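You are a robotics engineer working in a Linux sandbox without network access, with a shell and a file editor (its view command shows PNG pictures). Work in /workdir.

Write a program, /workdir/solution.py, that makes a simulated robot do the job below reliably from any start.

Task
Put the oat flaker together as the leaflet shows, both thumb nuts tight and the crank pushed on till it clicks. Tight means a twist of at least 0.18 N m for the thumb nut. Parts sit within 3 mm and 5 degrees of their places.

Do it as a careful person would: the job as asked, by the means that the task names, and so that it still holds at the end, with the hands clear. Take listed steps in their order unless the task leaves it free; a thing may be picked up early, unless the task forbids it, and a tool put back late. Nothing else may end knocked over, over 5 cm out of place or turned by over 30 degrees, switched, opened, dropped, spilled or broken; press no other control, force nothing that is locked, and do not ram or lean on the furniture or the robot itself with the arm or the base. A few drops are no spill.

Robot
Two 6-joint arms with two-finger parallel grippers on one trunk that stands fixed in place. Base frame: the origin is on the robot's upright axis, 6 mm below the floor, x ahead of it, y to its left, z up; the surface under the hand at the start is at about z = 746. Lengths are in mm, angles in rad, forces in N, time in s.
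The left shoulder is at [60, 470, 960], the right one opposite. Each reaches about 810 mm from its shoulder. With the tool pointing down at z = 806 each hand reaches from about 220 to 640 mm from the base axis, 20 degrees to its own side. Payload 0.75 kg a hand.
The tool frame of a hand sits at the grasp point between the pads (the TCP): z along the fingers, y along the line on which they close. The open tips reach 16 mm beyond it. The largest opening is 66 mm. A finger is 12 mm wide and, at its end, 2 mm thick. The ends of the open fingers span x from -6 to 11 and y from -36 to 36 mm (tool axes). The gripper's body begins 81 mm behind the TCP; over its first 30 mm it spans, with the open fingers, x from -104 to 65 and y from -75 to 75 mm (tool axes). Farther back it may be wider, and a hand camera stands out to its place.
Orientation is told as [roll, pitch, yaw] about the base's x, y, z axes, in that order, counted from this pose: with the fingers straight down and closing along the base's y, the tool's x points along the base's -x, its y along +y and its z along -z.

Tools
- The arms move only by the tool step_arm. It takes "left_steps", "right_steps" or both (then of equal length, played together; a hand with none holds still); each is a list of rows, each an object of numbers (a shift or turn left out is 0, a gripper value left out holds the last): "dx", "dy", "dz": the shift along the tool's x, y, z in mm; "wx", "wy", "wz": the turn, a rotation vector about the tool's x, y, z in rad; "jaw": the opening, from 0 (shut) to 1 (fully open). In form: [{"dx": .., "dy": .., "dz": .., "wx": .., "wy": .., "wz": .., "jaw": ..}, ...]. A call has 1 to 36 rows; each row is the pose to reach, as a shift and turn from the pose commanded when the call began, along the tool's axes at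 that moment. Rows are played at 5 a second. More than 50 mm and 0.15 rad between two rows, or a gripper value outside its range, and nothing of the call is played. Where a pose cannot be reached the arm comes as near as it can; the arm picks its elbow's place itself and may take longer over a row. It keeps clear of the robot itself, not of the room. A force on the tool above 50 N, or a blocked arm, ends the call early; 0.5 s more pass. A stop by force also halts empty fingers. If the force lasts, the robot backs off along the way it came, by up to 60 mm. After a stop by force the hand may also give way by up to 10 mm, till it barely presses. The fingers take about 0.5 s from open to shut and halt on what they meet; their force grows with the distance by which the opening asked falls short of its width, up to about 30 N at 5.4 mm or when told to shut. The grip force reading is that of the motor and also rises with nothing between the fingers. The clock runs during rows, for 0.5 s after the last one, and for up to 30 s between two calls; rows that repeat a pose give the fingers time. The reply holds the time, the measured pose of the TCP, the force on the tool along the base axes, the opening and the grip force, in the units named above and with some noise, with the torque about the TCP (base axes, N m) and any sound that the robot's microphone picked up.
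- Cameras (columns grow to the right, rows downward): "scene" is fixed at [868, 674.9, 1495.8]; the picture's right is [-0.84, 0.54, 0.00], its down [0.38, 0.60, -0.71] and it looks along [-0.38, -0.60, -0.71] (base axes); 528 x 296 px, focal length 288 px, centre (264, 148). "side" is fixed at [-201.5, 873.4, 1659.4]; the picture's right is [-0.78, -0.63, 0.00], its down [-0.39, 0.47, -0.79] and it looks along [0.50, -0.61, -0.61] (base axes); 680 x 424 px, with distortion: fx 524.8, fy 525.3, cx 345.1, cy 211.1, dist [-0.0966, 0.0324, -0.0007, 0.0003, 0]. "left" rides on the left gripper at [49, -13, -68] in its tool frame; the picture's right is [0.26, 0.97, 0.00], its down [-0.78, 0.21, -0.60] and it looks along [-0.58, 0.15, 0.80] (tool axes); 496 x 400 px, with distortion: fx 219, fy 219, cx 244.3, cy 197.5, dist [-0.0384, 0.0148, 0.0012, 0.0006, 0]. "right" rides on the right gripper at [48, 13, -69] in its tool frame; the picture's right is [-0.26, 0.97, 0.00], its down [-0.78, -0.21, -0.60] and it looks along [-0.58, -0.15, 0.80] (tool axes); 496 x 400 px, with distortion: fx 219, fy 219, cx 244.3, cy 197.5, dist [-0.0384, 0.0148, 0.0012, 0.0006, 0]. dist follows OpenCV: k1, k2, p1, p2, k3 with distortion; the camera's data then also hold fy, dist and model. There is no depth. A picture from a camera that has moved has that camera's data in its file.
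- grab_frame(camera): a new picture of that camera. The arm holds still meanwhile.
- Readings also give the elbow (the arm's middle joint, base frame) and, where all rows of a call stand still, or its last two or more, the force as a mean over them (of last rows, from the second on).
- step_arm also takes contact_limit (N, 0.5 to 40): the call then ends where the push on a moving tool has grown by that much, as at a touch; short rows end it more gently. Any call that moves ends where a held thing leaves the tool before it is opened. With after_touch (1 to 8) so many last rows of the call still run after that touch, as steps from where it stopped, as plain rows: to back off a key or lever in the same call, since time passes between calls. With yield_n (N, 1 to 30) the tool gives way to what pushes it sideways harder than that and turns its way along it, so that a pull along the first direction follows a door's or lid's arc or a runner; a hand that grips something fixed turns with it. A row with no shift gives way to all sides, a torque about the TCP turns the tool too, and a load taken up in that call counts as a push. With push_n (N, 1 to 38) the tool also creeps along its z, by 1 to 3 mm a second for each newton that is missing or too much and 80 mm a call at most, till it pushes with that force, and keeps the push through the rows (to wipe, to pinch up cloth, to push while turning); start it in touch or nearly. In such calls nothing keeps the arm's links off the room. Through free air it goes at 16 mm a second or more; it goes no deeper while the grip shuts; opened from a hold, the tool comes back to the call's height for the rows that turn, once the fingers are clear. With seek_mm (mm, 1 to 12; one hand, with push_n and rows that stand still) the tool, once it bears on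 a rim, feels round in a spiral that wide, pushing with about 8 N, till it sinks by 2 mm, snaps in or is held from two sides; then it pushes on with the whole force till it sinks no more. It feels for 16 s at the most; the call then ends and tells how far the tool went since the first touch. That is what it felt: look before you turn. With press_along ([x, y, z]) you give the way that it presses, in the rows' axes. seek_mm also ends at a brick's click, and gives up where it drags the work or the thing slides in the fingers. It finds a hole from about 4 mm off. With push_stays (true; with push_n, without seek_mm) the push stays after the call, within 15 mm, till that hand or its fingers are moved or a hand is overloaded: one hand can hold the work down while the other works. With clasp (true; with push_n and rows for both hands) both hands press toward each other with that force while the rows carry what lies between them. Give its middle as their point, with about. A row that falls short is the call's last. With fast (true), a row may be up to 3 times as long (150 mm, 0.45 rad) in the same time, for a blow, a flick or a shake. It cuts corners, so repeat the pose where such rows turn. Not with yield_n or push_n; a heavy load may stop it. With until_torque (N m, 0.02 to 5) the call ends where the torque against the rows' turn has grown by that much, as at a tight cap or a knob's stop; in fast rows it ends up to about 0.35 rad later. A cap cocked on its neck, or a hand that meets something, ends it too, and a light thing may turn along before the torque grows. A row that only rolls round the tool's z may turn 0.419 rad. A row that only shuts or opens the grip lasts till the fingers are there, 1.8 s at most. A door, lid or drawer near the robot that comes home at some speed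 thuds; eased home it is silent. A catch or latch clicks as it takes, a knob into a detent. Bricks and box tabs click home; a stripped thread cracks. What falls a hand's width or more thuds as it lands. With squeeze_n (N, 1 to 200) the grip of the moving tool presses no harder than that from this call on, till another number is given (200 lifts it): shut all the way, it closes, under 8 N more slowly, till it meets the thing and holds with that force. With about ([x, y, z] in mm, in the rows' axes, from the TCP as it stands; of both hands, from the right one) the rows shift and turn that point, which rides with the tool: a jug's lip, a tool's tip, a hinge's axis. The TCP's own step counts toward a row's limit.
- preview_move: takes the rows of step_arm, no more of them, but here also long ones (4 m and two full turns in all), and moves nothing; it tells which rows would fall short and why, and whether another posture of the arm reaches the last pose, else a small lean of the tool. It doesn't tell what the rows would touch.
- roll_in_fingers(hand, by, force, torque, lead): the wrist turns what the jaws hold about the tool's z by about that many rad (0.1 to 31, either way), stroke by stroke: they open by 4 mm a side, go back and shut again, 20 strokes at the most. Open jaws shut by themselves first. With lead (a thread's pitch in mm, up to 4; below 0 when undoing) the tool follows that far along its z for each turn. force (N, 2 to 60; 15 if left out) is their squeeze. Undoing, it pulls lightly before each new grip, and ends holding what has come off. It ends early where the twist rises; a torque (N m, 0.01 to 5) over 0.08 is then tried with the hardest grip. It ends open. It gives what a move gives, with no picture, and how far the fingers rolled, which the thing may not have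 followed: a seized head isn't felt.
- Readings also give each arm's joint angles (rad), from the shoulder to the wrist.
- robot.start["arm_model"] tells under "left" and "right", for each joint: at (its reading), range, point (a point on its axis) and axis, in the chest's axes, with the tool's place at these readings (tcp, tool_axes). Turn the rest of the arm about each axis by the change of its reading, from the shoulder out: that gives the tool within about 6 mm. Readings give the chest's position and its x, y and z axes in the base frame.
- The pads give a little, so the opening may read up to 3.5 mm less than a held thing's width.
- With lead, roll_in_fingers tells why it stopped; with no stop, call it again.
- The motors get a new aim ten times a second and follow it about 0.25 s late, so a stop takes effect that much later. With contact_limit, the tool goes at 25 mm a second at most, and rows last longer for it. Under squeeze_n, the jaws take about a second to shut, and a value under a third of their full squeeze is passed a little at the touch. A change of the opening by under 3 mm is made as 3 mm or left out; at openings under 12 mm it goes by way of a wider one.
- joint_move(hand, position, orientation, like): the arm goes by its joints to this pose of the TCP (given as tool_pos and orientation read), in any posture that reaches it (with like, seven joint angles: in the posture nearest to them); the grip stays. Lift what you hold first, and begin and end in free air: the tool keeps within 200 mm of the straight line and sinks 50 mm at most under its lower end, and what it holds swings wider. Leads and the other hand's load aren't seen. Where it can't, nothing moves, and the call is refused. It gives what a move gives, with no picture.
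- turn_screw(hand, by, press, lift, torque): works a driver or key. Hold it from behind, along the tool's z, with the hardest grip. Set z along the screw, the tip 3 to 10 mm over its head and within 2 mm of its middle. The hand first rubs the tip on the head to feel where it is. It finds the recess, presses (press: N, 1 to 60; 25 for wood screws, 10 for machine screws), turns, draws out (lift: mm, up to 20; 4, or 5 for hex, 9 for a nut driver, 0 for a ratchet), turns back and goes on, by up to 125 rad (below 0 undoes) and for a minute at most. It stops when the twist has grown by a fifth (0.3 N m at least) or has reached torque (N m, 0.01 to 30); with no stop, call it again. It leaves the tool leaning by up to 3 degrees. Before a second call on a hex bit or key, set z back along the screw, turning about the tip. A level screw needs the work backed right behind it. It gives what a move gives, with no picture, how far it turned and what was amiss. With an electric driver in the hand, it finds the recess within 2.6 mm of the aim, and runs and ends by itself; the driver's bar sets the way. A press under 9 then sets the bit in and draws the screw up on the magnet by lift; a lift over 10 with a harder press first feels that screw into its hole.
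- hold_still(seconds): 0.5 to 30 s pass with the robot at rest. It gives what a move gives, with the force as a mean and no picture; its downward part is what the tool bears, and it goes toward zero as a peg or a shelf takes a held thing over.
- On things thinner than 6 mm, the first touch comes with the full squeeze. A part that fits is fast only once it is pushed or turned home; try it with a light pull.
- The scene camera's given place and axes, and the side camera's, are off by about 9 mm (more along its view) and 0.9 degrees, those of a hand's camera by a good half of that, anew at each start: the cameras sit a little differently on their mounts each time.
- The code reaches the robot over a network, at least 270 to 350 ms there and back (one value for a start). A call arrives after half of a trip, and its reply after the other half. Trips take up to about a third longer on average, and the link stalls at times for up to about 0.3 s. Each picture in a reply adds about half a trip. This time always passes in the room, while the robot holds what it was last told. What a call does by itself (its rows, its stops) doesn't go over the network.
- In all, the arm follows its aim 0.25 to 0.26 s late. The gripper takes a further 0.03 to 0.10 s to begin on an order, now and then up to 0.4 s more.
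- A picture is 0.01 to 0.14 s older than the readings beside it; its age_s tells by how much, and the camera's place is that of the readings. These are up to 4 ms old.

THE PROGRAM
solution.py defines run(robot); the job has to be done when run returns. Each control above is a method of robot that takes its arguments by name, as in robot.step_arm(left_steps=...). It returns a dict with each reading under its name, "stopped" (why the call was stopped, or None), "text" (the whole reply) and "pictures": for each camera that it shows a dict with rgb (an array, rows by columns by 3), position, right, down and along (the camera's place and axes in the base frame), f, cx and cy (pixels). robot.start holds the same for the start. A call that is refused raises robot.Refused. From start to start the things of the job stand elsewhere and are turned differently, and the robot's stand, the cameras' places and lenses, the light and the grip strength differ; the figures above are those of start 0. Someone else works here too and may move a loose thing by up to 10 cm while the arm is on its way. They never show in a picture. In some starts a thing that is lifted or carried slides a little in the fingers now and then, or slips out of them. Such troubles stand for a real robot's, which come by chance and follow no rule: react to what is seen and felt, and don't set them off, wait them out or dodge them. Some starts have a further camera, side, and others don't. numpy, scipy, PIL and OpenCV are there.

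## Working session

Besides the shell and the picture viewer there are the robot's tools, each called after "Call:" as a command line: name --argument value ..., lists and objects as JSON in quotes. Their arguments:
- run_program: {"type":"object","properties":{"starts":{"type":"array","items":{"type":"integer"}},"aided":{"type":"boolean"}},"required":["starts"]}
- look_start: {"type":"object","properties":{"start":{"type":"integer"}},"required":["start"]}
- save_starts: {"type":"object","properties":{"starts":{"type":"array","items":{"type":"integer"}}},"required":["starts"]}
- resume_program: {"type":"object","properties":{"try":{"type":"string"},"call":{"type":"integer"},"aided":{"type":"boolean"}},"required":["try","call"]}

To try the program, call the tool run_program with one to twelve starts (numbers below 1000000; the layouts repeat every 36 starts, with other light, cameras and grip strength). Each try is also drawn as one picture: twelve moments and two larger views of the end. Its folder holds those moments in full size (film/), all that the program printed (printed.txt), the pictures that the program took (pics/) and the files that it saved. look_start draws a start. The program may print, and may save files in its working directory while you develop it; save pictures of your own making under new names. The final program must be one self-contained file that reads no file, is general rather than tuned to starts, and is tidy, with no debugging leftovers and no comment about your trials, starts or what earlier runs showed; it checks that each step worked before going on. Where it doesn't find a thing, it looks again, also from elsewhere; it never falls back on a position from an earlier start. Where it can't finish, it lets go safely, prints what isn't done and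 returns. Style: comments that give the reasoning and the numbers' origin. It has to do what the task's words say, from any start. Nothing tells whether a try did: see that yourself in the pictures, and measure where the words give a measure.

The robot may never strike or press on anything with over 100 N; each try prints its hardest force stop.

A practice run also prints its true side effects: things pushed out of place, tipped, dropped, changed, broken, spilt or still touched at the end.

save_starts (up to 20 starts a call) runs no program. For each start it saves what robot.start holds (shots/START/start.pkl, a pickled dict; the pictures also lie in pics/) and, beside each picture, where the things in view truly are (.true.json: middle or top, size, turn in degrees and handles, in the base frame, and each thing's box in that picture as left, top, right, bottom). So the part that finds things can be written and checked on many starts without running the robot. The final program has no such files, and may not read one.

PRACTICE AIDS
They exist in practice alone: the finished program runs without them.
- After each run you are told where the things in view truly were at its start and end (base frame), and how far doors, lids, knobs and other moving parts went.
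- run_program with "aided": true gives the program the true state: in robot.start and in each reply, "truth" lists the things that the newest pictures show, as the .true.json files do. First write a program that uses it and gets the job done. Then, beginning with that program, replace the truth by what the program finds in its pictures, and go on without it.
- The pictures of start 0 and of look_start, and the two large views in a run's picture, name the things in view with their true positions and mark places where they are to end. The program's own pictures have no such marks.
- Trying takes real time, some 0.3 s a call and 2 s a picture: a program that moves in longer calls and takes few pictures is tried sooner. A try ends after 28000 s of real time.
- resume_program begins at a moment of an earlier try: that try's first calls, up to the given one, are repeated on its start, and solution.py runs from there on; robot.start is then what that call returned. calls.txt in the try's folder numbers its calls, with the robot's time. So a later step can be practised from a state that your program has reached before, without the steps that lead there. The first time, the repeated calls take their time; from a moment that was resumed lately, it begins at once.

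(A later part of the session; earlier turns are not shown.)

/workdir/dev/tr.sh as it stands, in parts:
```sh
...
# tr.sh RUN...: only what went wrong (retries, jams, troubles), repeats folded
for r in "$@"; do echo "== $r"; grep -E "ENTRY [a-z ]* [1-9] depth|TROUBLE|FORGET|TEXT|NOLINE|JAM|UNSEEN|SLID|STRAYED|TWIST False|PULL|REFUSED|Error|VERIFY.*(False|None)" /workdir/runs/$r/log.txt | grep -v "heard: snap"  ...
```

```bash
cd /workdir; cat src/e_parts.py; cat dev/hooks.py
```

```text
# ---------------------------------------------------------------- the kit and the hand

# The kit's sizes were measured in close pictures and are given for its largest make; all parts
# share one factor, which is estimated.  Each part's frame is as in the finished flaker: x away
# from the robot, z up, the origin under its middle.
ROD_Y, ROD_TOP = 56.0, 142.9
SADDLE, BLOCK_HIGH, CLAMP_HIGH, PLATE_HIGH = 85.5, 19.6, 16.0, 14.0
SEAT_X, SEAT_FLOOR, SHAFT = 17.5, 9.0, 4.9
SOCKET = np.array([-52., 84, 0])
BASE, BASE_HIGH = np.array([75, 100]), 24.0
TRAY, TRAY_FLOOR = np.array([163, 138]), 5.0


def mirrored(half):
    return half + [(-u, v) for u, v in half[::-1]]


def base_shape():
    s = Shape(2).prism(oblong(*BASE), X, Y, -17.8, 0).box((-75, 75), (-100, 100), (-BASE_HIGH, 0))
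    for y in (ROD_Y, -ROD_Y):
        groove = [np.array([u, v + y, 0]) for u, v in oblong(55.7, 9.77)]
        for a, b in zip(groove, groove[1:] + groove[:1]):
            s.line(a, b, Z, unit(np.cross(Z, b - a)), hole=1)
        s.lathe([(2.8, 0), (2.8, ROD_TOP - 1)], y * Y).ring(y * Y + ROD_TOP * Z, 2.1)
    s.lathe([(10.3, 0), (10.3, 21.7)], SOCKET).ring(SOCKET + 21.7 * Z, 10.3).ring(SOCKET + 21.7 * Z, 7.4, hole=1)
    return s.ring(0 * Z, 26.4, hole=1)


def side_shape():
    post = [(55.2, 110), (51.6, 115.4), (40.6, 115.4), (37, 110), (37, SADDLE)]
    s = Shape(2).prism(mirrored([(55.2, 0)] + post), X, Z, -9, 9).box((-55.2, 55.2), (-9, 9), (0, SADDLE))
    for sign in (1, -1):
        s.solid([(sign * u, y, v) for u, v in [(55.2, SADDLE)] + post for y in (-9, 9)])
    return s.ring(SADDLE * Z, 3.6, hole=1)


def block_shape():
    h, a, b = BLOCK_HIGH, SEAT_X + 5.4, SEAT_X - 5.4
    half = [(36.6, 0), (36.6, h), (a + 1.3, h), (a, h - 2), (a, SEAT_FLOOR), (b, SEAT_FLOOR), (b, h - 2), (b - 1.3, h)]
    s = Shape(1.2).prism(mirrored(half), X, Z, -9, 9).box((-36.6, 36.6), (-9, 9), (0, SEAT_FLOOR))
    for xs in ((-36.6, -a), (-b, b), (a, 36.6)):
        s.box(xs, (-9, 9), (0, h))
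    return s.ring(h * Z, 3.55, hole=1).ring(0 * Z, 3.55, -Z, hole=1)


def slab_shape(a, b, h, holes):
    s = Shape(1.3).prism(oblong(a, b), X, Y, 0, h).box((-a, a), (-b, b), (0, h))
    for y, r, kind in holes:
        s.ring(y * Y + h * Z, r, hole=kind).ring(y * Y, r, -Z, hole=kind)
    return s


def roller_shape(right_end):
    s = Shape().lathe([(17, -43.5), (17, 43.5)], axis=Y).ring(43.5 * Y, 17, Y).ring(-43.5 * Y, 17, -Y)
    s.lathe([(SHAFT, 43.5), (SHAFT, 67.4)], axis=Y).ring(67.4 * Y, SHAFT, Y)
    return s.lathe([(SHAFT, -right_end), (SHAFT, -43.5)], axis=Y).ring(-right_end * Y, SHAFT, -Y)


def crank_shape():
    """The origin is at the mouth of the hub."""
    s = Shape(1.2).lathe([(10.8, -24), (10.8, 0)], axis=Y).ring(0 * Y, 10.8, Y).ring(-24 * Y, 10.8, -Y)
    s.prism([(-6.8, -79.6), (6.8, -79.6), (6.8, -10), (-6.8, -10)], X, Z, 19.4, 23.8)
    s.box((-6.8, 6.8), (-23.8, -19.4), (-79.6, 0)).ring(0 * Y, 5.3, Y, hole=1)
    return s.lathe([(10.8, -65), (10.8, -25)], -72 * Z, Y).ring(-72 * Z - 65.6 * Y, 9.8, -Y)


def hopper_shape():
    s = Shape(2).lathe([(16, 0), (16, 16), (48, 63), (48, 86)]).ring(0 * Z, 16, -Z)
    return s.ring(86 * Z, 48).ring(86 * Z, 45.3, hole=1)


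def lid_shape():
    s = Shape().lathe([(50, 8), (50, 15)]).ring(8 * Z, 50, -Z).ring(15 * Z, 50).lathe([(43, 0), (43, 8)])
    return s.lathe([(8, 15), (8, 26)]).lathe([(12, 26), (12, 37)]).ring(26 * Z, 12, -Z).ring(38 * Z, 11)


def tray_shape(holders):
    a, b = TRAY
    s = Shape(4).prism([(a, 10 - b), (a, b - 10), (a - 10, b), (10 - a, b), (-a, b - 10), (-a, 10 - b),
                        (10 - a, -b), (a - 10, -b)], X, Y, 1, 10).box((-a, a), (-b, b), (0, TRAY_FLOOR))
    for sign in (1, -1):
        s.box(((a - 6) * sign, a * sign), (-b, b), (0, 11)).box((-a, a), ((b - 6) * sign, b * sign), (0, 11))
    for x, y, r, h in holders:
        s.solid(np.array([x, y, 0]) + np.r_[r * circle(Z, 8), r * circle(Z, 8) + h * Z])
    return s


SHAPES = {kind: shape.done(12 if "tray" in kind else 5) for kind, shape in {
    "base": base_shape(), "side": side_shape(), "block": block_shape(), "crank": crank_shape(),
    "clamp": slab_shape(36.5, 9, CLAMP_HIGH, [(0, 3.57, 1)]), "hopper": hopper_shape(), "lid": lid_shape(),
    "plate": slab_shape(26.9, 74.9, PLATE_HIGH, [(0, 16.85, 2), (ROD_Y, 3.8, 1), (-ROD_Y, 3.8, 1)]),
    "long roller": roller_shape(91.4), "short roller": roller_shape(67.4),
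    "nut": Shape(1).lathe([(7.8, 0), (7.8, 5)]).lathe([(12.5, 5), (12.5, 18)]).ring(5 * Z, 12.5, -Z)
    .ring(18 * Z, 12.5).ring(18 * Z, 3.05, hole=1).ring(0 * Z, 7.8, -Z).ring(0 * Z, 3.05, -Z, hole=1),
    "cup": Shape().lathe([(24, 0), (27.9, 52)]).ring(0 * Z, 24, -Z).ring(52 * Z, 27.9).ring(52 * Z, 24.8, hole=2),
    "brush": Shape().lathe([(6.5, 0), (6.5, 22), (7.8, 45), (7, 78), (7, 90), (10, 115)])
    .ring(115 * Z, 10).ring(0 * Z, 6.5, -Z).band(78, 7).band(90, 7),
    "left tray": tray_shape([(-27, 22, 11, 27), (93.5, 40.5, 3, 36), (93.5, 100, 3, 36)]),
    "right tray": tray_shape([(95, 72, 21, 20)] + [(x, y, 10, 24) for x in (-120, -46) for y in (-9, 99)]),
}.items()}

# kg, from the volumes and materials
MASS = {"side": .12, "block": .03, "clamp": .03, "plate": .07, "nut": .05, "cup": .06, "brush": .015,
        "long roller": .3, "short roller": .3, "crank": .1, "hopper": .15, "lid": .07}


# The turns after which a part is as before: an axis, and into how many equal steps (0: any turn).
SYMMETRY = {"side": (Z, 2), "block": (Z, 2), "clamp": (Z, 2), "plate": (Z, 2), "nut": (Z, 0), "cup": (Z, 0),
            "brush": (Z, 0), "hopper": (Z, 0), "lid": (Z, 0), "long roller": (Y, 0), "short roller": (Y, 0),
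            "crank": (Z, 1)}


def turned(T, axis, steps):
    return T @ np.array([pose(R=rot(a * axis)) for a in np.linspace(0, 2 * math.pi, steps or 24, endpoint=False)])


# How a part lies when laid out (the crank flat, nuts also aslant on a tray's rim), and how
# else it may after a fall: turns from upright, in degrees.
LAID_OUT = {"crank": [-90 * Y], "nut": [0 * X, 35 * X]}
FALLEN = {"side": [90 * X, 90 * Y], "block": [90 * X, 180 * X], "clamp": [90 * X], "nut": [90 * X, 180 * X],
          "cup": [86 * X, 180 * X], "brush": [89 * X], "hopper": [57 * X, 90 * X, 180 * X],
          "lid": [149 * X, 180 * X], "crank": [90 * Y]}


def rests(kind, size, fallen=False):
    """The ways in which a part can lie: its pose over a spot, and the yaws that differ."""
    shape, (axis, steps), found = SHAPES[kind], SYMMETRY[kind], []
    for turn in LAID_OUT.get(kind, [0 * X]) + FALLEN.get(kind, []) * fallen:
        R = rot(turn * DEG)
        foot = np.r_[(R @ shape.middle)[:2], (shape.hull @ R[2]).min()]
        step = min(30 * DEG, 9 / shape.radius)
        period = 2 * math.pi if abs(R[2] @ axis) < .99 else 2 * math.pi / steps if steps else step
        found.append((pose(-foot * size, R), np.arange(0, period, step)))
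    return found


def square_rests(kind, size):
    return [(rest, yaws) for rest, yaws in rests(kind, size, True) if np.abs(rest[2, :3]).max() > .99]


def tipped(T, centre, turn):
    return pose(centre, rot(turn)) @ shifted(T, -centre)


def levelled(kind, T):
    """A part's pose after it has tipped onto its nearest face."""
    ups = np.concatenate([turned(rest, *SYMMETRY[kind])[:, 2, :3] for rest, _ in square_rests(kind, 1)])
    up = T[:3, :3] @ ups[np.argmax(ups @ T[2, :3])]
    return tipped(T, carry(T, SHAPES[kind].middle), unit(np.cross(up, Z)) * math.acos(min(1, up[2])))


def upright(kind, T):
    return T[2, :3] @ rests(kind, 1)[0][0][2, :3] > .7


# Parts that look much alike on another face: the height of the axis along x, and the turns about it in degrees.
TWINS = {"nut": (11.5, [180]), "cup": (26, [180]), "clamp": (CLAMP_HIGH / 2, [90, -90]),
         "block": (BLOCK_HIGH / 2, [90, -90, 180])}


def finger_pose(sign, opening):
    return pose(sign * opening / 2 * Y, np.diag([1., sign, 1]))


# A finger in the tool frame, y counted from the inside of its tip.  The fingers part by 5
# degrees from the tips back.  The three edges are those that the hand's camera always sees.
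TIP_FAR, TIP_NEAR, TIP_BACK = np.array([-1.6, 0, 16.3]), np.array([8.1, 0, 16.3]), np.array([8.1, 2.1, 16.3])
PAD = np.array([3.2, 0, 11])  # the middle of what grips: the fingers touch near their tips
INNER_END, OUTER_END = np.array([-22.1, 5.6, -40.6]), np.array([14.6, 15.8, -15.6])
FINGER = (Shape().solid([TIP_FAR, TIP_NEAR, TIP_BACK, TIP_FAR + 2.1 * Y, OUTER_END, (-13, 15.8, -15.6), INNER_END,
                         (19, 5.2, -36), (19, 25, -36), (-22, 27, -40.6)])
          .solid([(x, y, z) for y in (6, 28) for x, z in [(-22, -40), (19, -35), (27, -41), (31, -49), (29, -56),
                                                          (21, -80), (-21, -80), (-25, -54)]]).done())
# the rail, the motor and wrist, the housing on the far side and the camera
PALM = (Shape().box((-22, 22), (-76, 76), (-107, -79)).box((-35, 35), (-34, 34), (-230, -107))
        .box((-120, -35), (-23, 23), (-146, -98)).box((20, 65), (-24, 24), (-95, -71)).done(10))
# The robot's own deck, which overhangs the table when the robot stands close, and the arms' feet on it.
DECK = (Shape().box((-200, 185), (-610, 610), (785, 835)).box((0, 145), (405, 535), (835, 1000))
        .box((0, 145), (-535, -405), (835, 1000)).done(500))


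def open_fingers():
    s = Shape(1).box((0, 1), (0, 1), (-200, -199))
    for sign in (1, -1):
        for a, b in ((TIP_FAR, INNER_END), (TIP_BACK, OUTER_END), (TIP_FAR, TIP_NEAR)):
            s.line(*carry(finger_pose(sign, 66), [a, b]), -Z, Z)
    return s.done()


# ======== development hooks (not part of the final program)
import pickle as _pk, time as _tm, traceback as _tb, sys as _sys, io as _io, os as _os
np.set_printoptions(precision=2,suppress=True,linewidth=200)
_NS=globals(); _S=dict(n=0,pics=0,t=0,job=None,log=None,shots=[],cpu=_tm.process_time())
def LOG(*a):
    if _S['log'] is None: _S['log']=open('log.txt','w')
    _S['log'].write('%4d %6.1f '%(_S['n'],_S['t'])+' '.join(('%.2f'%x if isinstance(x,float) else str(x)) for x in a)+'\n'); _S['log'].flush()
class _P(_pk.Pickler):
    def persistent_id(s,o):
        if isinstance(o,type) and _NS.get(o.__name__) is o: return ('c',o.__name__)
        if isinstance(o,Shape):
            for k,v in SHAPES.items():
                if v is o: return ('s',k)
        if isinstance(o,_Spy) or type(o).__name__ in('Robot','Fake'): return ('r',0)
class _U(_pk.Unpickler):
    def persistent_load(s,p): return _NS[p[1]] if p[0]=='c' else SHAPES[p[1]] if p[0]=='s' else _S.get('robot')
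def _dumps(o): f=_io.BytesIO(); _P(f).dump(o); return f.getvalue()
def _loads(b): return _U(_io.BytesIO(b)).load()
class _Cap(BaseException): pass
class _Spy:
    def __init__(s,r): s._r=r; s.start=r.start; s.Refused=r.Refused
    def __getattr__(s,name):
        def call(**k):
            if _S['t']>_NS.get('CAP',3400): LOG('CAPPED'); raise _Cap()
            try: r=getattr(s._r,name)(**k)
            except s.Refused as e: LOG('REFUSED',name,e); raise
            finally: _S['n']+=1
            _S['t']=r.get('time_s',_S['t']); _S['last']=r if name!='grab_frame' else _S.get('last')
            if name=='grab_frame': _S['raw']=r['pictures'][k['camera']]; _S['truth']=r.get('truth')
            odd=[l for l in r.get('text','').split('\n') if l and not l.startswith(('time_s','left_','right_','chest','stops so far','left joints allow','right joints allow'))]
            if odd and name!='grab_frame': LOG('TEXT',name,' | '.join(odd))
            return r
        return call
def _wrap(cls,name,before=None,after=None):
    f=getattr(cls,name)
    def g(*a,**k):
        if before: before(*a,**k)
        r=f(*a,**k)
        if after: after(r,*a,**k)
        return r
    setattr(cls,name,g)
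def _looked(pic,arm):
    pic.n=_S['pics']; _S['pics']+=1; LOG('PIC',pic.n,arm.hand)
    for t in _S.get('truth') or []:
        if _S.get('kind') and t['name'].endswith(_S['kind']): LOG('  TRUTH',t['name'],t['centre'],'yaw',t.get('yaw'),'tilt',t.get('tilt'),t.get('foot_top_z'))
    _os.makedirs('shots',exist_ok=True); _pk.dump(dict(raw=_S['raw'],hand=arm.hand,job=_dumps(_S['job']),n=_S['n']),open('shots/%03d.pkl'%pic.n,'wb'))
_wrap(Arm,'look',after=_looked)
def _matched(m,B,h,pic,body,*a,**k):
    if m.share>0 and (body.hand or m.seen>.3):
        C=B.camera(h); d=gap(C@m.T,B.where(body))
        LOG('  match',body.kind+('*' if body.hand else ''),'share %.2f len %d seen %.2f sur %.1f'%(m.share,m.length,m.seen,m.surprise),d[:3],d[3:]/DEG)
_wrap(Belief,'match',after=_matched)
_wrap(Sighting,'__init__',after=lambda r,s,kind,T,spread,views,*a: len(views)>1 and s.merit>.4 and LOG('  sighting',kind,'%.2f w%.1f p%.2f'%(s.merit,s.weight,s.paint),np.round(s.T[:3,3])))
_wrap(Scout,'forget',before=lambda s,b: LOG('FORGET',b.kind))
_wrap(Fitter,'take',before=lambda s,l: LOG('TAKE',l.body.kind,l.hand,'cost %.1f tilt %.0f w %.1f'%(l.cost,math.acos(np.clip(-l.tool[2,2],-1,1))/DEG,l.width),'spot',None if l.spot is None else np.round(l.spot[:3,3])))
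_wrap(Fitter,'check_load',after=lambda r,s,arm,*o: LOG('  load',gap(arm.load.T,np.eye(4))[:3],'doubt',s.belief.doubt(arm.load)*[1,1,1,57,57,57]))
_wrap(Arm,'grip',after=lambda r,arm,*a,**k: LOG('  grip',arm.hand,'%.1f -> %.1f'%(arm.opening,arm.width)))
_wrap(Job,'attempt',before=lambda job,step: _check('attempt '+step.name))
_wrap(Job,'attempt',before=lambda job,step: _S.update(kind=step.kind))
def _followed(r,arm,path,speed,*a,**k):
    d=gap(arm.tool,tool_at(arm.hand,path[-1])); LOG('  move',arm.hand,'v%d'%np.max(speed),'to',np.round(arm.tool[:3,3],1),'err',np.round(d[:3],1),np.round(d[3:]/DEG,1),'w %.1f'%arm.width,'F',_S['last'][arm.hand+'_ft_force'])
    if arm.sure: open('joints.txt','a').write(repr((arm.hand,arm.aim.tolist(),arm.belief.q[arm.hand].tolist(),list(_S['last'][arm.hand+'_ft_force'])+list(_S['last'][arm.hand+'_moment']),arm.load and arm.load.kind))+'\n')
_wrap(Arm,'follow',after=_followed)
def _report(job):
    B=job.belief; LOG('size',B.size)
    for h in HANDS: LOG(h,'zero',B['zero',h]*1e3,'give',B['give',h]*1e3,'seat',B['seat',h]*[1,1,1,1e3,1e3,1e3],'learnt',np.round(job.arms[h].learnt.ravel()*1e3))
    for b in B.bodies: T=B.where(b); LOG('BODY',b.kind,np.round(carry(T,b.shape.middle*B.size),1),'yaw %.0f tilt %.1f'%(yaw_of(T)/DEG,math.acos(min(1,T[2,2]))/DEG),'fitted' if b.fitted else '')
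def _check(name): _os.makedirs('cp',exist_ok=True); _pk.dump(dict(job=_dumps(_S['job']),n=_S['n']),open('cp/%04d.pkl'%_S['n'],'wb')); LOG('CHECKPOINT',name,'cpu %.0f'%(_tm.process_time()-_S['cpu']))
_wrap(Job,'__init__',before=lambda job,robot: _S.update(job=job))
_wrap(Job,'prepare',after=lambda r,job: (_report(job),_check('prepared')))
def _upgrade(job):
    for a in job.arms.values():
        for k,v in dict(hold=0.,dropped=None,heard='',prop=np.zeros(6),squeeze=200,squeeze_told=200,arms=job.arms,mounts=[]).items(): a.__dict__.setdefault(k,v)
    job.scout.__dict__.setdefault('strayed',False); job.room.__dict__.setdefault('shyness',5.); job.room.__dict__.setdefault('behind',0.); job.room.__dict__.setdefault('barred',[]); job.fitter.__dict__.setdefault('taken_from',None); job.fitter.__dict__.setdefault('taken_with',None); job.__dict__.setdefault('doubts',[])
    new={s.name:s for s in leaflet()}
    for s in job.steps: s.__dict__.update({k:v for k,v in new[s.name].__dict__.items() if k not in('body','done','turns') or k not in s.__dict__})
_wrap(Scout,'track_flaker',after=lambda r,s,*a: r and LOG('SLID',a[2].kind,s.base.T[:3,3],yaw_of(s.base.T)/DEG))
_wrap(Scout,'find_flaker',before=lambda s,*a: LOG('STRAYED'))
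def _guard(cls,name):
    f=getattr(cls,name)
    def g(*a,**k):
        try: return f(*a,**k)
        except Trouble: raise
        except Exception as e: LOG('BUG Error',_tb.format_exc()[-900:]); raise Trouble('bug')
    setattr(cls,name,g)
_guard(Job,'attempt'); _guard(Fitter,'clear')
_run=run
def run(robot):
    _S['robot']=spy=_Spy(robot)
    try:
        if 'RESUME' in _NS:
            cp=_pk.load(open(RESUME,'rb')); _S['n']=cp['n']; _S['job']=job=_loads(cp['job']); _S['last']=robot.start; _upgrade(job); job.arms['left'].note(robot.start); resumed(job)
        else: _run(spy)
    except _Cap: print('capped')
    except Exception: LOG(_tb.format_exc()); print(_tb.format_exc()[-700:])
    finally:
        if _S['job']: _report(_S['job']); _check('end')
def _nearest(arm,q):
    R=arm.room; B=arm.belief; T=tool_at(arm.hand,q)[None]; o=max(arm.width,arm.opening); out=[]
    for b,th in zip([b.kind for b in B.bodies if not b.hand]+['furniture','deck'],R.things()):
        out.append((R.beside(T,o,[th],30)[0],'hand-'+b))
        if arm.load: out.append((apart(arm.load.shape,T@arm.load.T,B.size,*th,30)[0],'load-'+b))
    return '%.1f %s (all %.1f) at %s'%(*min(out),arm.gaps([q])[0],np.round(T[0,:3,3]))
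_route=Arm.route
def _route2(arm,T,*a):
    seen=[]; g=arm.gaps
    def gaps(path,cap=20): r=g(path,cap); seen.append((path,r)); return r
    arm.gaps=gaps
    try: return _route(arm,T,*a)
    except NoWay:
        del arm.gaps
        for path,r in seen[:3*a[0]]: LOG('   NOROUTE',len(path),_nearest(arm,path[int(np.argmin(r))]) if np.isfinite(path).all() else 'nan')
        LOG('   NOROUTE q',arm.joints,joints_for(arm.hand,T)); raise
    finally: arm.__dict__.pop('gaps',None)
Arm.route=_route2
_slide=Arm.slide
def _slide2(arm,T,*a,**k):
    try: return _slide(arm,T,*a,**k)
    except NoWay: LOG('   NOLINE',arm.joints,joints_for(arm.hand,T),gap(T,arm.tool)); raise
Arm.slide=_slide2
```

```bash
cd /workdir; cat src/n_nut.py; for r in 53 51 55 47 41; do echo == $r; grep -E "clamp|   at" runs/038_start$r/log.txt | grep -vE "TRUTH|SLID|TWINS|MATCH" | grep -E "ENTRY|JAM|SEAT|VERIFY|TROUBLE" | cut -c1-120 | head -24; done
```

```text
# ---------------------------------------------------------------- the thumb nuts

class Spanner:
    """Runs a nut down its rod and tightens it, in strokes about the rod.

    Mostly the rod is too far off for an upright hand, so the hand leans and swings round it.
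    With the full squeeze, a tight nut may turn the whole flaker on the table.  So the nut is run
    down with a light squeeze, at which the pads slip first, and tightened in very short strokes.
    """

    TIGHT = .18  # N m
    LIGHT = 12  # N: the pads then slip at 0.1 to 0.3 N m
    FEWEST, MOST = 4.7, 8.0  # the turns that a thread may take

    def __init__(self, fitter, step):
        self.fitter, self.scout, self.belief, self.step, self.body = fitter, fitter.scout, fitter.belief, step, step.body
        sweeps = [(self.sweep(arm, tilt), tilt, arm) for arm in fitter.arms.values() for tilt in np.arange(0, 61, 7.5) * DEG]
        self.axes, self.tilt, self.arm = max(sweeps, key=lambda s: len(s[0]) * (1 - s[1] / 3))
        if len(self.axes) < 5:
            raise NoWay(f"no hand can turn the {step.name}")
        self.width, self.friction = 25 * self.belief.size, []
        self.at = self.middle = len(self.axes) // 2

    @property
    def height(self):
        return max(0.0, THREAD - self.step.turns)

    def tools(self, axes, sink=0.0):
        head = carry(self.step.place(self.scout), (self.height + 12 * self.belief.size - sink) * Z)
        return np.array([pose(head - R @ PAD, R) for R in axes])

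    def sweep(self, arm, tilt):
        """The tool's axes, 10 degrees apart, along the longest clockwise stroke with that lean."""
        heading = arm.heading(self.body.T[:3, 3])
        axes = np.array([leaning(heading - a * DEG, tilt) for a in range(-140, 141, 10)])
        tools, middle = self.tools(axes), len(axes) // 2
        fine = (strain(arm.hand, tools) < 2.2) & np.isfinite(strain(arm.hand, withdrawn(tools[middle], 55)))
        # where the wrist is nearly straight, or a joint at the end of its range, the arm would have to flip over
        fine &= np.abs(np.gradient(joints_for(arm.hand, tools), axis=0)).max(1) < .4
        if fine.any():
            fine[fine] = arm.room.clearance(arm.hand, tools[fine], 40, but=[self.body, self.scout.base], alone=True) > 1
        first, last = middle - np.argmin(np.r_[fine[middle::-1], 0]), middle + np.argmin(np.r_[fine[middle:], 0])
        return axes[first + 1:last]

    def swing(self, to, opening, sink=0.0):
        """Sets the fingers and swings the hand; gives the torque on it about the rod, as the last joint feels it."""
        arm, marks = self.arm, np.linspace(self.at, to, abs(to - self.at) + 1).round().astype(int)
        path = arm.path_through(self.tools(self.axes[marks], sink))
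        if path is None:
            raise NoWay(f"the {arm.hand} arm can't swing round the {self.step.name}")
        wait, arm.opening, self.at = 2 * (opening != arm.opening), opening, to
        reply = arm.follow(path, 20, free=bool(opening), rest=1, wait=wait)
        if not opening and abs(arm.width - self.width) > 5:
            raise Trouble(f"the fingers have lost the {self.step.name}")
        return -(reply[arm.hand + "_moment"] @ arm.tool[:3, 2]) / math.cos(self.tilt)

    def back(self, to, look):
        """Swings back with open fingers, which tells the wrist's own friction."""
        self.friction.append(-self.swing(to, self.width + 12))
        if look:
            self.scout.glance(self.arm)
            self.scout.confirm()
            self.arm.approach(self.tools(self.axes)[to], 2)

    def turn(self, to, squeeze):
        """Turns the nut and gives the twist that is felt.  At first a light push helps the thread to take."""
        turns, self.arm.squeeze = (to - self.at) / 36, squeeze
        self.belief.jolt(self.scout.flaker, (.5, .5, .05, .0005, .0005, .006))
        twist = self.swing(to, 0, 2 if self.height > 3 else .3) - np.mean(self.friction)
        self.step.turns += turns
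        LOG('STROKE', 'turns %.2f twist %.2f friction %.2f' % (self.step.turns, twist, self.friction[-1]), squeeze)
        return twist

    def run_down(self, snug):
        """Turns lightly till that twist is felt three times running, or the thread must be used up."""
        last, twists = len(self.axes) - 1, [0, 0, 0]
        while self.step.turns < self.MOST and min(twists[-3:]) < snug:
            # pads that slip a long way roll off the nut, so near the end the strokes are short
            short = self.step.turns + last / 36 > self.FEWEST
            self.back(self.middle - 2 if short else 0, len(self.friction) % 5 == 0)
            twists.append(self.turn(self.middle + 2 if short else last, self.LIGHT) * short)

    def tighten(self):
        """Says whether the twist was felt, or was seen to turn the flaker, which takes over 0.3 N m.

        A leaning hand's reading is off by up to 0.3 N m, so it only counts for much once the thread is used up.
        """
        twists, yaw = [], yaw_of(self.scout.base.T)
        doubt = .3 * math.tan(self.tilt) * (self.step.turns < self.MOST)
        self.back(self.middle, True)
        # the nut has twelve flats, so of three strokes begun 10 degrees apart one holds best
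        for begin in (1, -1, 0) * 3:
            twists.append(self.turn(self.at + 1, Arm.FULL))
            self.belief.jolt(self.scout.flaker, (2, 2, .05, .0005, .0005, .06))
            self.back(self.middle + begin, True)
            felt = np.mean(sorted(twists)[-2:]) - doubt
            if yaw - yaw_of(self.scout.base.T) > 3 * DEG or len(twists) > 3 and felt > self.TIGHT + .14:
                return True
        return felt > self.TIGHT + .03

    def run(self):
        """Says whether the nut is known to be tight."""
        arm = self.arm
        self.fitter.arms[OTHER[arm.hand]].park()
        arm.opening = self.width + 12
        arm.travel(withdrawn(self.tools(self.axes)[self.middle], 30))
        self.scout.glance(arm)
        self.scout.confirm()
        arm.slide(self.tools(self.axes)[self.middle], 6)
        try:
            for snug in (.08, np.inf):
                self.run_down(snug)
                if tight := self.tighten():
                    break
        finally:
            arm.squeeze = Arm.FULL
        arm.withdraw()
        self.belief.jolt(self.scout.flaker, (2, 2, .05, .0005, .0005, .04))
        return tight


== 53
 283  691.6 ENTRY left clamp 0 depth 4.6/4.6/11.7 of 10.0 aside 1.6
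 286  702.2 SEAT left clamp height 3.7
 289  707.6 VERIFY left clamp True up -0.2 aside 0.6 angle 1.1
 307  756.7 ENTRY right clamp 0 depth 1.9/9.3/10.5 of 10.0 aside 0.6
 310  768.6 JAM right clamp 9.76 3.00
 324  800.1 JAM right clamp 10.06 3.00
 338  832.3 JAM right clamp 9.50 3.00
 352  864.9 JAM right clamp 9.21 3.00
 354  866.5 SEAT right clamp height 11.5
 357  872.6 VERIFY right clamp True up 3.4 aside 1.8 angle 5.2
 357  872.6 VERIFY right clamp True up 6.7 aside 1.1 angle 8.0
 360  881.4 VERIFY right clamp True up 7.9 aside 0.7 angle 7.8
 360  881.4 VERIFY right clamp True up 8.0 aside 0.6 angle 7.9
 363  889.7 VERIFY right clamp True up 6.2 aside 1.8 angle 7.4
 363  889.7 VERIFY right clamp True up 6.7 aside 1.3 angle 7.3
 363  889.7 TROUBLE the right clamp is not in its seat
 373  915.9 JAM right clamp 10.80 3.00
 377  923.0 SEAT right clamp height 3.6
 380  927.9 VERIFY right clamp True up 1.8 aside 1.3 angle 1.9
== 51
 290  722.0 ENTRY left clamp 0 depth 3.1/3.1/11.1 of 10.0 aside 0.4
 293  733.6 SEAT left clamp height 1.6
 296  738.7 VERIFY left clamp True up -1.0 aside 0.3 angle 0.6
 336  832.5 ENTRY right clamp 0 depth 5.3/5.3/12.4 of 10.0 aside 0.7
 338  841.5 JAM right clamp 9.18 3.00
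 351  870.8 SEAT right clamp height 3.8
 354  875.7 VERIFY right clamp True up 0.6 aside 0.7 angle 3.9
== 55
 311  754.4 ENTRY left clamp 0 depth 7.5/7.5/10.8 of 10.0 aside 0.9
 314  765.8 SEAT left clamp height 1.1
 317  770.7 VERIFY left clamp True up -0.1 aside 0.3 angle 0.6
 350  846.1 ENTRY right clamp 0 depth 2.8/7.4/10.4 of 10.0 aside 1.9
 352  855.2 JAM right clamp 22.98 17.26
 357  864.7 JAM right clamp 9.67 3.00
 371  895.9 JAM right clamp 9.42 3.00
 382  920.0 SEAT right clamp height 2.6
 385  924.9 VERIFY right clamp True up -1.7 aside 0.7 angle 0.3
== 47
 285  689.1 ENTRY left clamp 0 depth 4.6/4.6/10.1 of 10.0 aside 0.3
 288  700.1 JAM left clamp 12.43 3.00
 293  708.3 SEAT left clamp height 4.6
 296  713.2 VERIFY left clamp True up 0.9 aside 0.4 angle 1.4
 329  792.7 ENTRY right clamp 0 depth 2.8/9.4/9.4 of 10.0 aside 1.8
 332  804.5 SEAT right clamp height 5.2
 335  809.9 VERIFY right clamp True up -1.5 aside 0.5 angle 0.6
== 41
 311  745.8 ENTRY left clamp 0 depth 4.1/4.1/8.1 of 10.0 aside 0.5
 314  754.8 JAM left clamp 7.57 3.00
 318  761.7 SEAT left clamp height -0.2
 321  766.6 VERIFY left clamp True up -1.1 aside 0.5 angle 1.1
 342  812.4 TROUBLE the clamp has left the fingers
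 448 1115.9 ENTRY right clamp 0 depth 6.0/6.0/9.2 of 10.0 aside 0.4
 450 1125.0 JAM right clamp 25.12 18.09
 455 1134.1 JAM right clamp 9.63 3.00
 460 1142.6 SEAT right clamp height 2.7
 463 1147.6 VERIFY right clamp True up 1.7 aside 1.5 angle 2.9
```

```bash
cd /workdir; for r in 53:307:356 51:336:352 55:350:383 41:448:461; do IFS=: read s a b <<<$r; echo == $s; grep -E "BODY base" runs/038_start$s/log.txt | tail -1; awk -v a=$a -v b=$b '$1>=a && $1<=b' runs/038_start$s/log.txt | grep -E "TRUTH|JAM|   at|load" | cut -c1-150 | awk '/   at/{n++; if(n%4!=0) next}1' | head -24; done
```

```text
== 53
 861 2283.4 BODY base [481.1  51.7 815.8] yaw 8 tilt 0.3 
 310  768.6 JAM right clamp 9.76 3.00
 312  770.1   TRUTH bearing clamp [491.0, -11.0, 875.0] yaw -80.00 tilt 0 [867.0, 883.0]
 312  770.1   TRUTH bearing clamp [474.0, 98.0, 864.0] yaw 99.00 tilt 0 [856.0, 872.0]
 312  770.1   load [ 7.05  0.14 20.53] doubt [0.29 0.19 0.42 0.37 0.26 0.38]
 317  782.9    at [ 1.05  0.6  10.29]
 321  792.9    at [ 1.29 -0.52 10.25]
 324  800.1 JAM right clamp 10.06 3.00
 326  801.6   TRUTH bearing clamp [491.0, -11.0, 875.0] yaw -79.00 tilt 0 [867.0, 884.0]
 326  801.6   TRUTH bearing clamp [474.0, 98.0, 864.0] yaw 99.00 tilt 0 [856.0, 872.0]
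 326  801.6   load [ 7.26  0.11 20.27] doubt [0.28 0.19 0.41 0.36 0.24 0.38]
 329  809.7    at [2.21 1.07 8.96]
 333  820.0    at [1.05 1.45 9.06]
 337  830.0    at [1.31 1.43 9.28]
 338  832.3 JAM right clamp 9.50 3.00
 340  834.0   TRUTH bearing clamp [490.0, -11.0, 875.0] yaw -78.00 tilt 1 [867.0, 884.0]
 340  834.0   TRUTH bearing clamp [473.0, 99.0, 864.0] yaw 98.00 tilt 0 [856.0, 872.0]
 340  834.0   load [ 7.05  0.16 20.51] doubt [0.28 0.19 0.41 0.38 0.24 0.39]
 345  847.1    at [2.37 1.49 8.75]
 349  857.6    at [1.44 1.29 8.91]
 352  864.9 JAM right clamp 9.21 3.00
 354  866.5   TRUTH bearing clamp [488.0, -11.0, 877.0] yaw -78.00 tilt 1 [869.0, 885.0]
 354  866.5   TRUTH bearing clamp [472.0, 100.0, 864.0] yaw 98.00 tilt 0 [856.0, 872.0]
 354  866.5   load [ 7.1   0.18 20.33] doubt [0.29 0.19 0.41 0.36 0.25 0.38]
== 51
 848 2276.6 BODY base [478.  -59.  822.2] yaw -3 tilt 0.2 
 338  841.5 JAM right clamp 9.18 3.00
 340  843.0   TRUTH bearing clamp [481.0, -6.0, 870.0] yaw 87.00 tilt 0 [863.0, 878.0]
 340  843.0   TRUTH bearing clamp [475.0, -110.0, 881.0] yaw -93.00 tilt 0 [873.0, 888.0]
 340  843.0   load [ 2.35 -0.13 19.39] doubt [0.26 0.16 0.43 0.47 0.43 0.22]
 345  855.8    at [ 0.86 -0.36  9.77]
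 349  865.9    at [ 0.73 -0.64  9.64]
== 55
 814 2127.1 BODY base [494.  -22.3 814. ] yaw 10 tilt 0.2 
 352  855.2 JAM right clamp 22.98 17.26
 354  856.7   TRUTH bearing clamp [483.0, 36.0, 863.0] yaw 103.00 tilt 0 [855.0, 870.0]
 354  856.7   TRUTH bearing clamp [508.0, -70.0, 886.0] yaw -76.00 tilt 1 [878.0, 894.0]
 354  856.7   load [ 7.88 -0.08 18.7 ] doubt [0.23 0.15 0.34 0.31 0.22 0.19]
 357  864.7 JAM right clamp 9.67 3.00
 359  866.3   TRUTH bearing clamp [483.0, 36.0, 863.0] yaw 103.00 tilt 0 [855.0, 870.0]
 359  866.3   TRUTH bearing clamp [508.0, -70.0, 877.0] yaw -76.00 tilt 0 [869.0, 885.0]
 359  866.3   load [ 7.88 -0.08 18.7 ] doubt [1.03 0.25 1.06 0.65 1.72 0.6 ]
 363  876.6    at [ 0.72 -1.47  9.65]
 367  886.4    at [-0.17 -1.88  9.75]
 371  895.9 JAM right clamp 9.42 3.00
 373  897.4   TRUTH bearing clamp [483.0, 36.0, 863.0] yaw 103.00 tilt 0 [855.0, 870.0]
 373  897.4   TRUTH bearing clamp [508.0, -69.0, 874.0] yaw -76.00 tilt 0 [866.0, 882.0]
 373  897.4   load [ 7.88 -0.08 18.7 ] doubt [1.43 0.32 1.46 0.87 2.43 0.83]
 375  902.8    at [ 0.78 -1.7  10.03]
 379  912.6    at [ 0.84 -1.5   9.87]
== 41
 865 2229.4 BODY base [482.7 -41.8 825. ] yaw -4 tilt 0.3 
 450 1125.0 JAM right clamp 25.12 18.09
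 452 1126.5   TRUTH bearing clamp [486.0, 12.0, 872.0] yaw 87.00 tilt 0 [864.0, 880.0]
 452 1126.5   TRUTH bearing clamp [482.0, -97.0, 898.0] yaw -92.00 tilt 179 [889.0, 907.0]
 452 1126.5   load [ 3.74 -0.05 22.12] doubt [0.25 0.27 0.36 0.96 0.37 0.16]
 455 1134.1 JAM right clamp 9.63 3.00
 457 1135.5   TRUTH bearing clamp [486.0, 12.0, 872.0] yaw 87.00 tilt 0 [864.0, 880.0]
 457 1135.5   TRUTH bearing clamp [481.0, -98.0, 884.0] yaw -92.00 tilt 179 [875.0, 893.0]
 457 1135.5   load [ 3.84 -0.07 22.15] doubt [0.25 0.26 0.37 0.91 0.4  0.16]
```

```bash
cd /workdir; for d in runs/038_start*; do echo "== $d"; grep -E "BRACE|ENTRY crank|PRESS|PULL|SEAT crank" $d/log.txt | sed -E 's/^ *([0-9]+) +[0-9.]+ +/\1 /; s/ +/ /g; s/\[ /[/g' | awk '/PRESS/{printf "%s:%s%s,%s,%s ", $3, substr($4,1,1), $5,$6,$7; next}{print substr($0,1,75)}' | cut -c1-330 | head -8; done
```

```text
== runs/038_start37
702 BRACE left [0.9 1.81 -0.76] [-0.19 -0.98 -0.09] -1.66
708 ENTRY crank 0 depth 2.3/10.4/8.8 of 10.0 aside 3.7
8:F[-2.49,-3.,0.53] 11:F[-1.95,-2.84,0.75] 14:T[-2.41,-1.6,0.79] 717 SEAT crank height 0.9
== runs/038_start40
872 BRACE left [6.87 3.54 -0.73] [0.12 -0.96 -0.26] -1.50
877 ENTRY crank 0 depth 4.5/4.5/5.6 of 10.0 aside 1.9
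8:F[-0.91,-2.6,0.52] 11:F[-1.15,2.68,1.09] 14:F[-0.84,3.22,0.02] 17:F[-0.36,3.48,-0.01] 20:F[-0.14,3.83,0.36] 23:F[0.1,3.75,0.23] 26:F[0.43,3.8,0.35] 29:F[0.75,3.81,0.01] 917 BRACE left [5.81 3.83 0.27] [-0.12 -0.96 -0.26] -1.54
924 ENTRY crank 0 depth 4.7/4.7/9.5 of 10.0 aside 1.7
8:F[1.01,0.93,1.35] 11:F[0.97,1.7,1.38] 14:F[0.73,3.35,1.7 17:F[0.95,3.19,1.35] 20:F[1.31,3.02,0.97] 23:F[1.22,3.04,0.87] 26:F[1.42,3.03,0.73] 29:F[1.36,3.69,0.89] 963 BRACE left [6.37 4.1 0.5 ] [-0.12 -0.96 -0.26] -1.55
970 ENTRY crank 0 depth 4.9/4.9/7.8 of 10.0 aside 0.5
8:F[-0.26,-0.88,0.33] 11:F[-0.33,1.34,0.13] 14:F[-0.76,3.7,0.29] 17:F[-0.33,4.04,0.01] 20:F[0.05,3.78,-0.25] 23:F[-0.07,3.78,-0.21] 26:F[-0.27,3.78,-0.27] 29:F[-0.12,3.76,-0.21] 1008 BRACE left [6.61 3.8 0.18] [-0.13 -0.96 -0.26] -1.55
1014 ENTRY crank 0 depth 3.5/3.5/3.6 of 10.0 aside 3.4
== runs/038_start41
822 BRACE left [2.62 1.13 -0.8 ] [-0.05 -0.96 -0.26] -1.65
828 ENTRY crank 0 depth 2.8/8.3/9.9 of 10.0 aside 2.6
8:F[-1.,-2.83,0.45] 11:F[-0.74,-2.63,0.13] 14:F[-1.07,-2.96,0.06] 17:T[-1.61,-1.99,0.47] 836 SEAT crank height 0.4
== runs/038_start43
692 BRACE left [1.32 1.82 -0.33] [-0.19 -0.98 -0.09] -1.65
700 ENTRY crank 0 depth 0.8/6.0/8.6 of 10.0 aside 1.4
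8:F[-1.47,-3.08,0.79] 11:F[-1.05,-3.02,0.25] 14:F[-0.7,-2.94,0.17] 17:T[-0.97,-1.59,0.62] 711 SEAT crank height 0.1
== runs/038_start45
826 BRACE left [1.81 1.79 -0.41] [-0.18 -0.98 -0.09] -1.65
834 ENTRY crank 0 depth 2.4/7.6/9.8 of 10.0 aside 1.7
8:F[-0.84,-1.8,0.02] 11:F[-1.28,-1.1,0.3 14:T[-0.72,0.01,0.59] 841 SEAT crank height 0.2
== runs/038_start47
789 BRACE left [1.26 2.3 -0.81] [-0.08 -0.99 -0.09] -1.62
795 ENTRY crank 0 depth 1.5/9.0/8.6 of 10.0 aside 1.8
8:F[-0.34,-2.16,0.34] 11:F[0.15,-2.38,0.1 14:T[-0.12,-1.29,0.16] 805 SEAT crank height -0.7
== runs/038_start48
699 BRACE left [0.75 1.87 -0.82] [-0.1 -0.99 -0.09] -1.65
706 ENTRY crank 0 depth 1.6/8.4/9.9 of 10.0 aside 2.2
8:T[-1.95,-1.3,0.48] 712 SEAT crank height 0.1
== runs/038_start49
760 BRACE left [0.25 2.26 -3.3 ] [-0.32 -0.94 -0.09] -1.66
767 ENTRY crank 0 depth 5.3/5.3/10.2 of 10.0 aside 0.5
8:F[0.69,-2.17,0.56] 11:F[0.57,-2.27,0.38] 14:T[0.2,-1.07,0.49] 777 SEAT crank height 1.2
== runs/038_start51
800 BRACE left [2.07 3.2 -0.9 ] [-0.3 -0.92 -0.26] -1.66
805 ENTRY crank 0 depth 3.0/3.0/3.3 of 10.0 aside 1.2
813 ENTRY crank 1 depth 2.6/6.5/9.4 of 10.0 aside 1.4
8:F[-1.23,-0.91,0.3 11:T[-0.54,0.13,0.28] 819 SEAT crank height -0.1
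== runs/038_start53
819 BRACE left [0.25 1.76 -0.92] [-0.12 -0.99 -0.09] -1.65
825 ENTRY crank 0 depth 2.0/7.7/7.7 of 10.0 aside 3.8
8:F[-2.48,-3.26,0.61] 11:F[-1.71,-3.5,0.28] 14:T[-2.3,-2.2,-0.12] 833 SEAT crank height 0.3
== runs/038_start55
768 BRACE left [0.97 1.99 -2.05] [-0.05 -1. -0.09] -1.58
776 ENTRY crank 0 depth 0.5/9.8/9.7 of 10.0 aside 4.5
8:F[-3.24,-4.4,0.8 11:F[-2.94,-4.55,0.2 14:T[-3.16,-3.12,0.97] 785 SEAT crank height 1.0
== runs/038_start57
802 BRACE left [-0.24 3.53 -0.51] [0.05 -0.96 -0.26] -1.67
809 ENTRY crank 0 depth 3.3/3.3/3.4 of 10.0 aside 2.0
815 ENTRY crank 1 depth 3.1/3.1/3.3 of 10.0 aside 1.9
822 ENTRY crank 2 depth 3.8/3.8/4.0 of 10.0 aside 1.4
829 ENTRY crank 3 depth 3.3/3.3/3.4 of 10.0 aside 1.4
855 BRACE left [0.97 2.95 0.1 ] [0.06 -0.96 -0.26] -1.66
862 ENTRY crank 0 depth 3.5/3.5/3.9 of 10.0 aside 1.3
868 ENTRY crank 1 depth 5.1/5.1/10.1 of 10.0 aside 0.6
```

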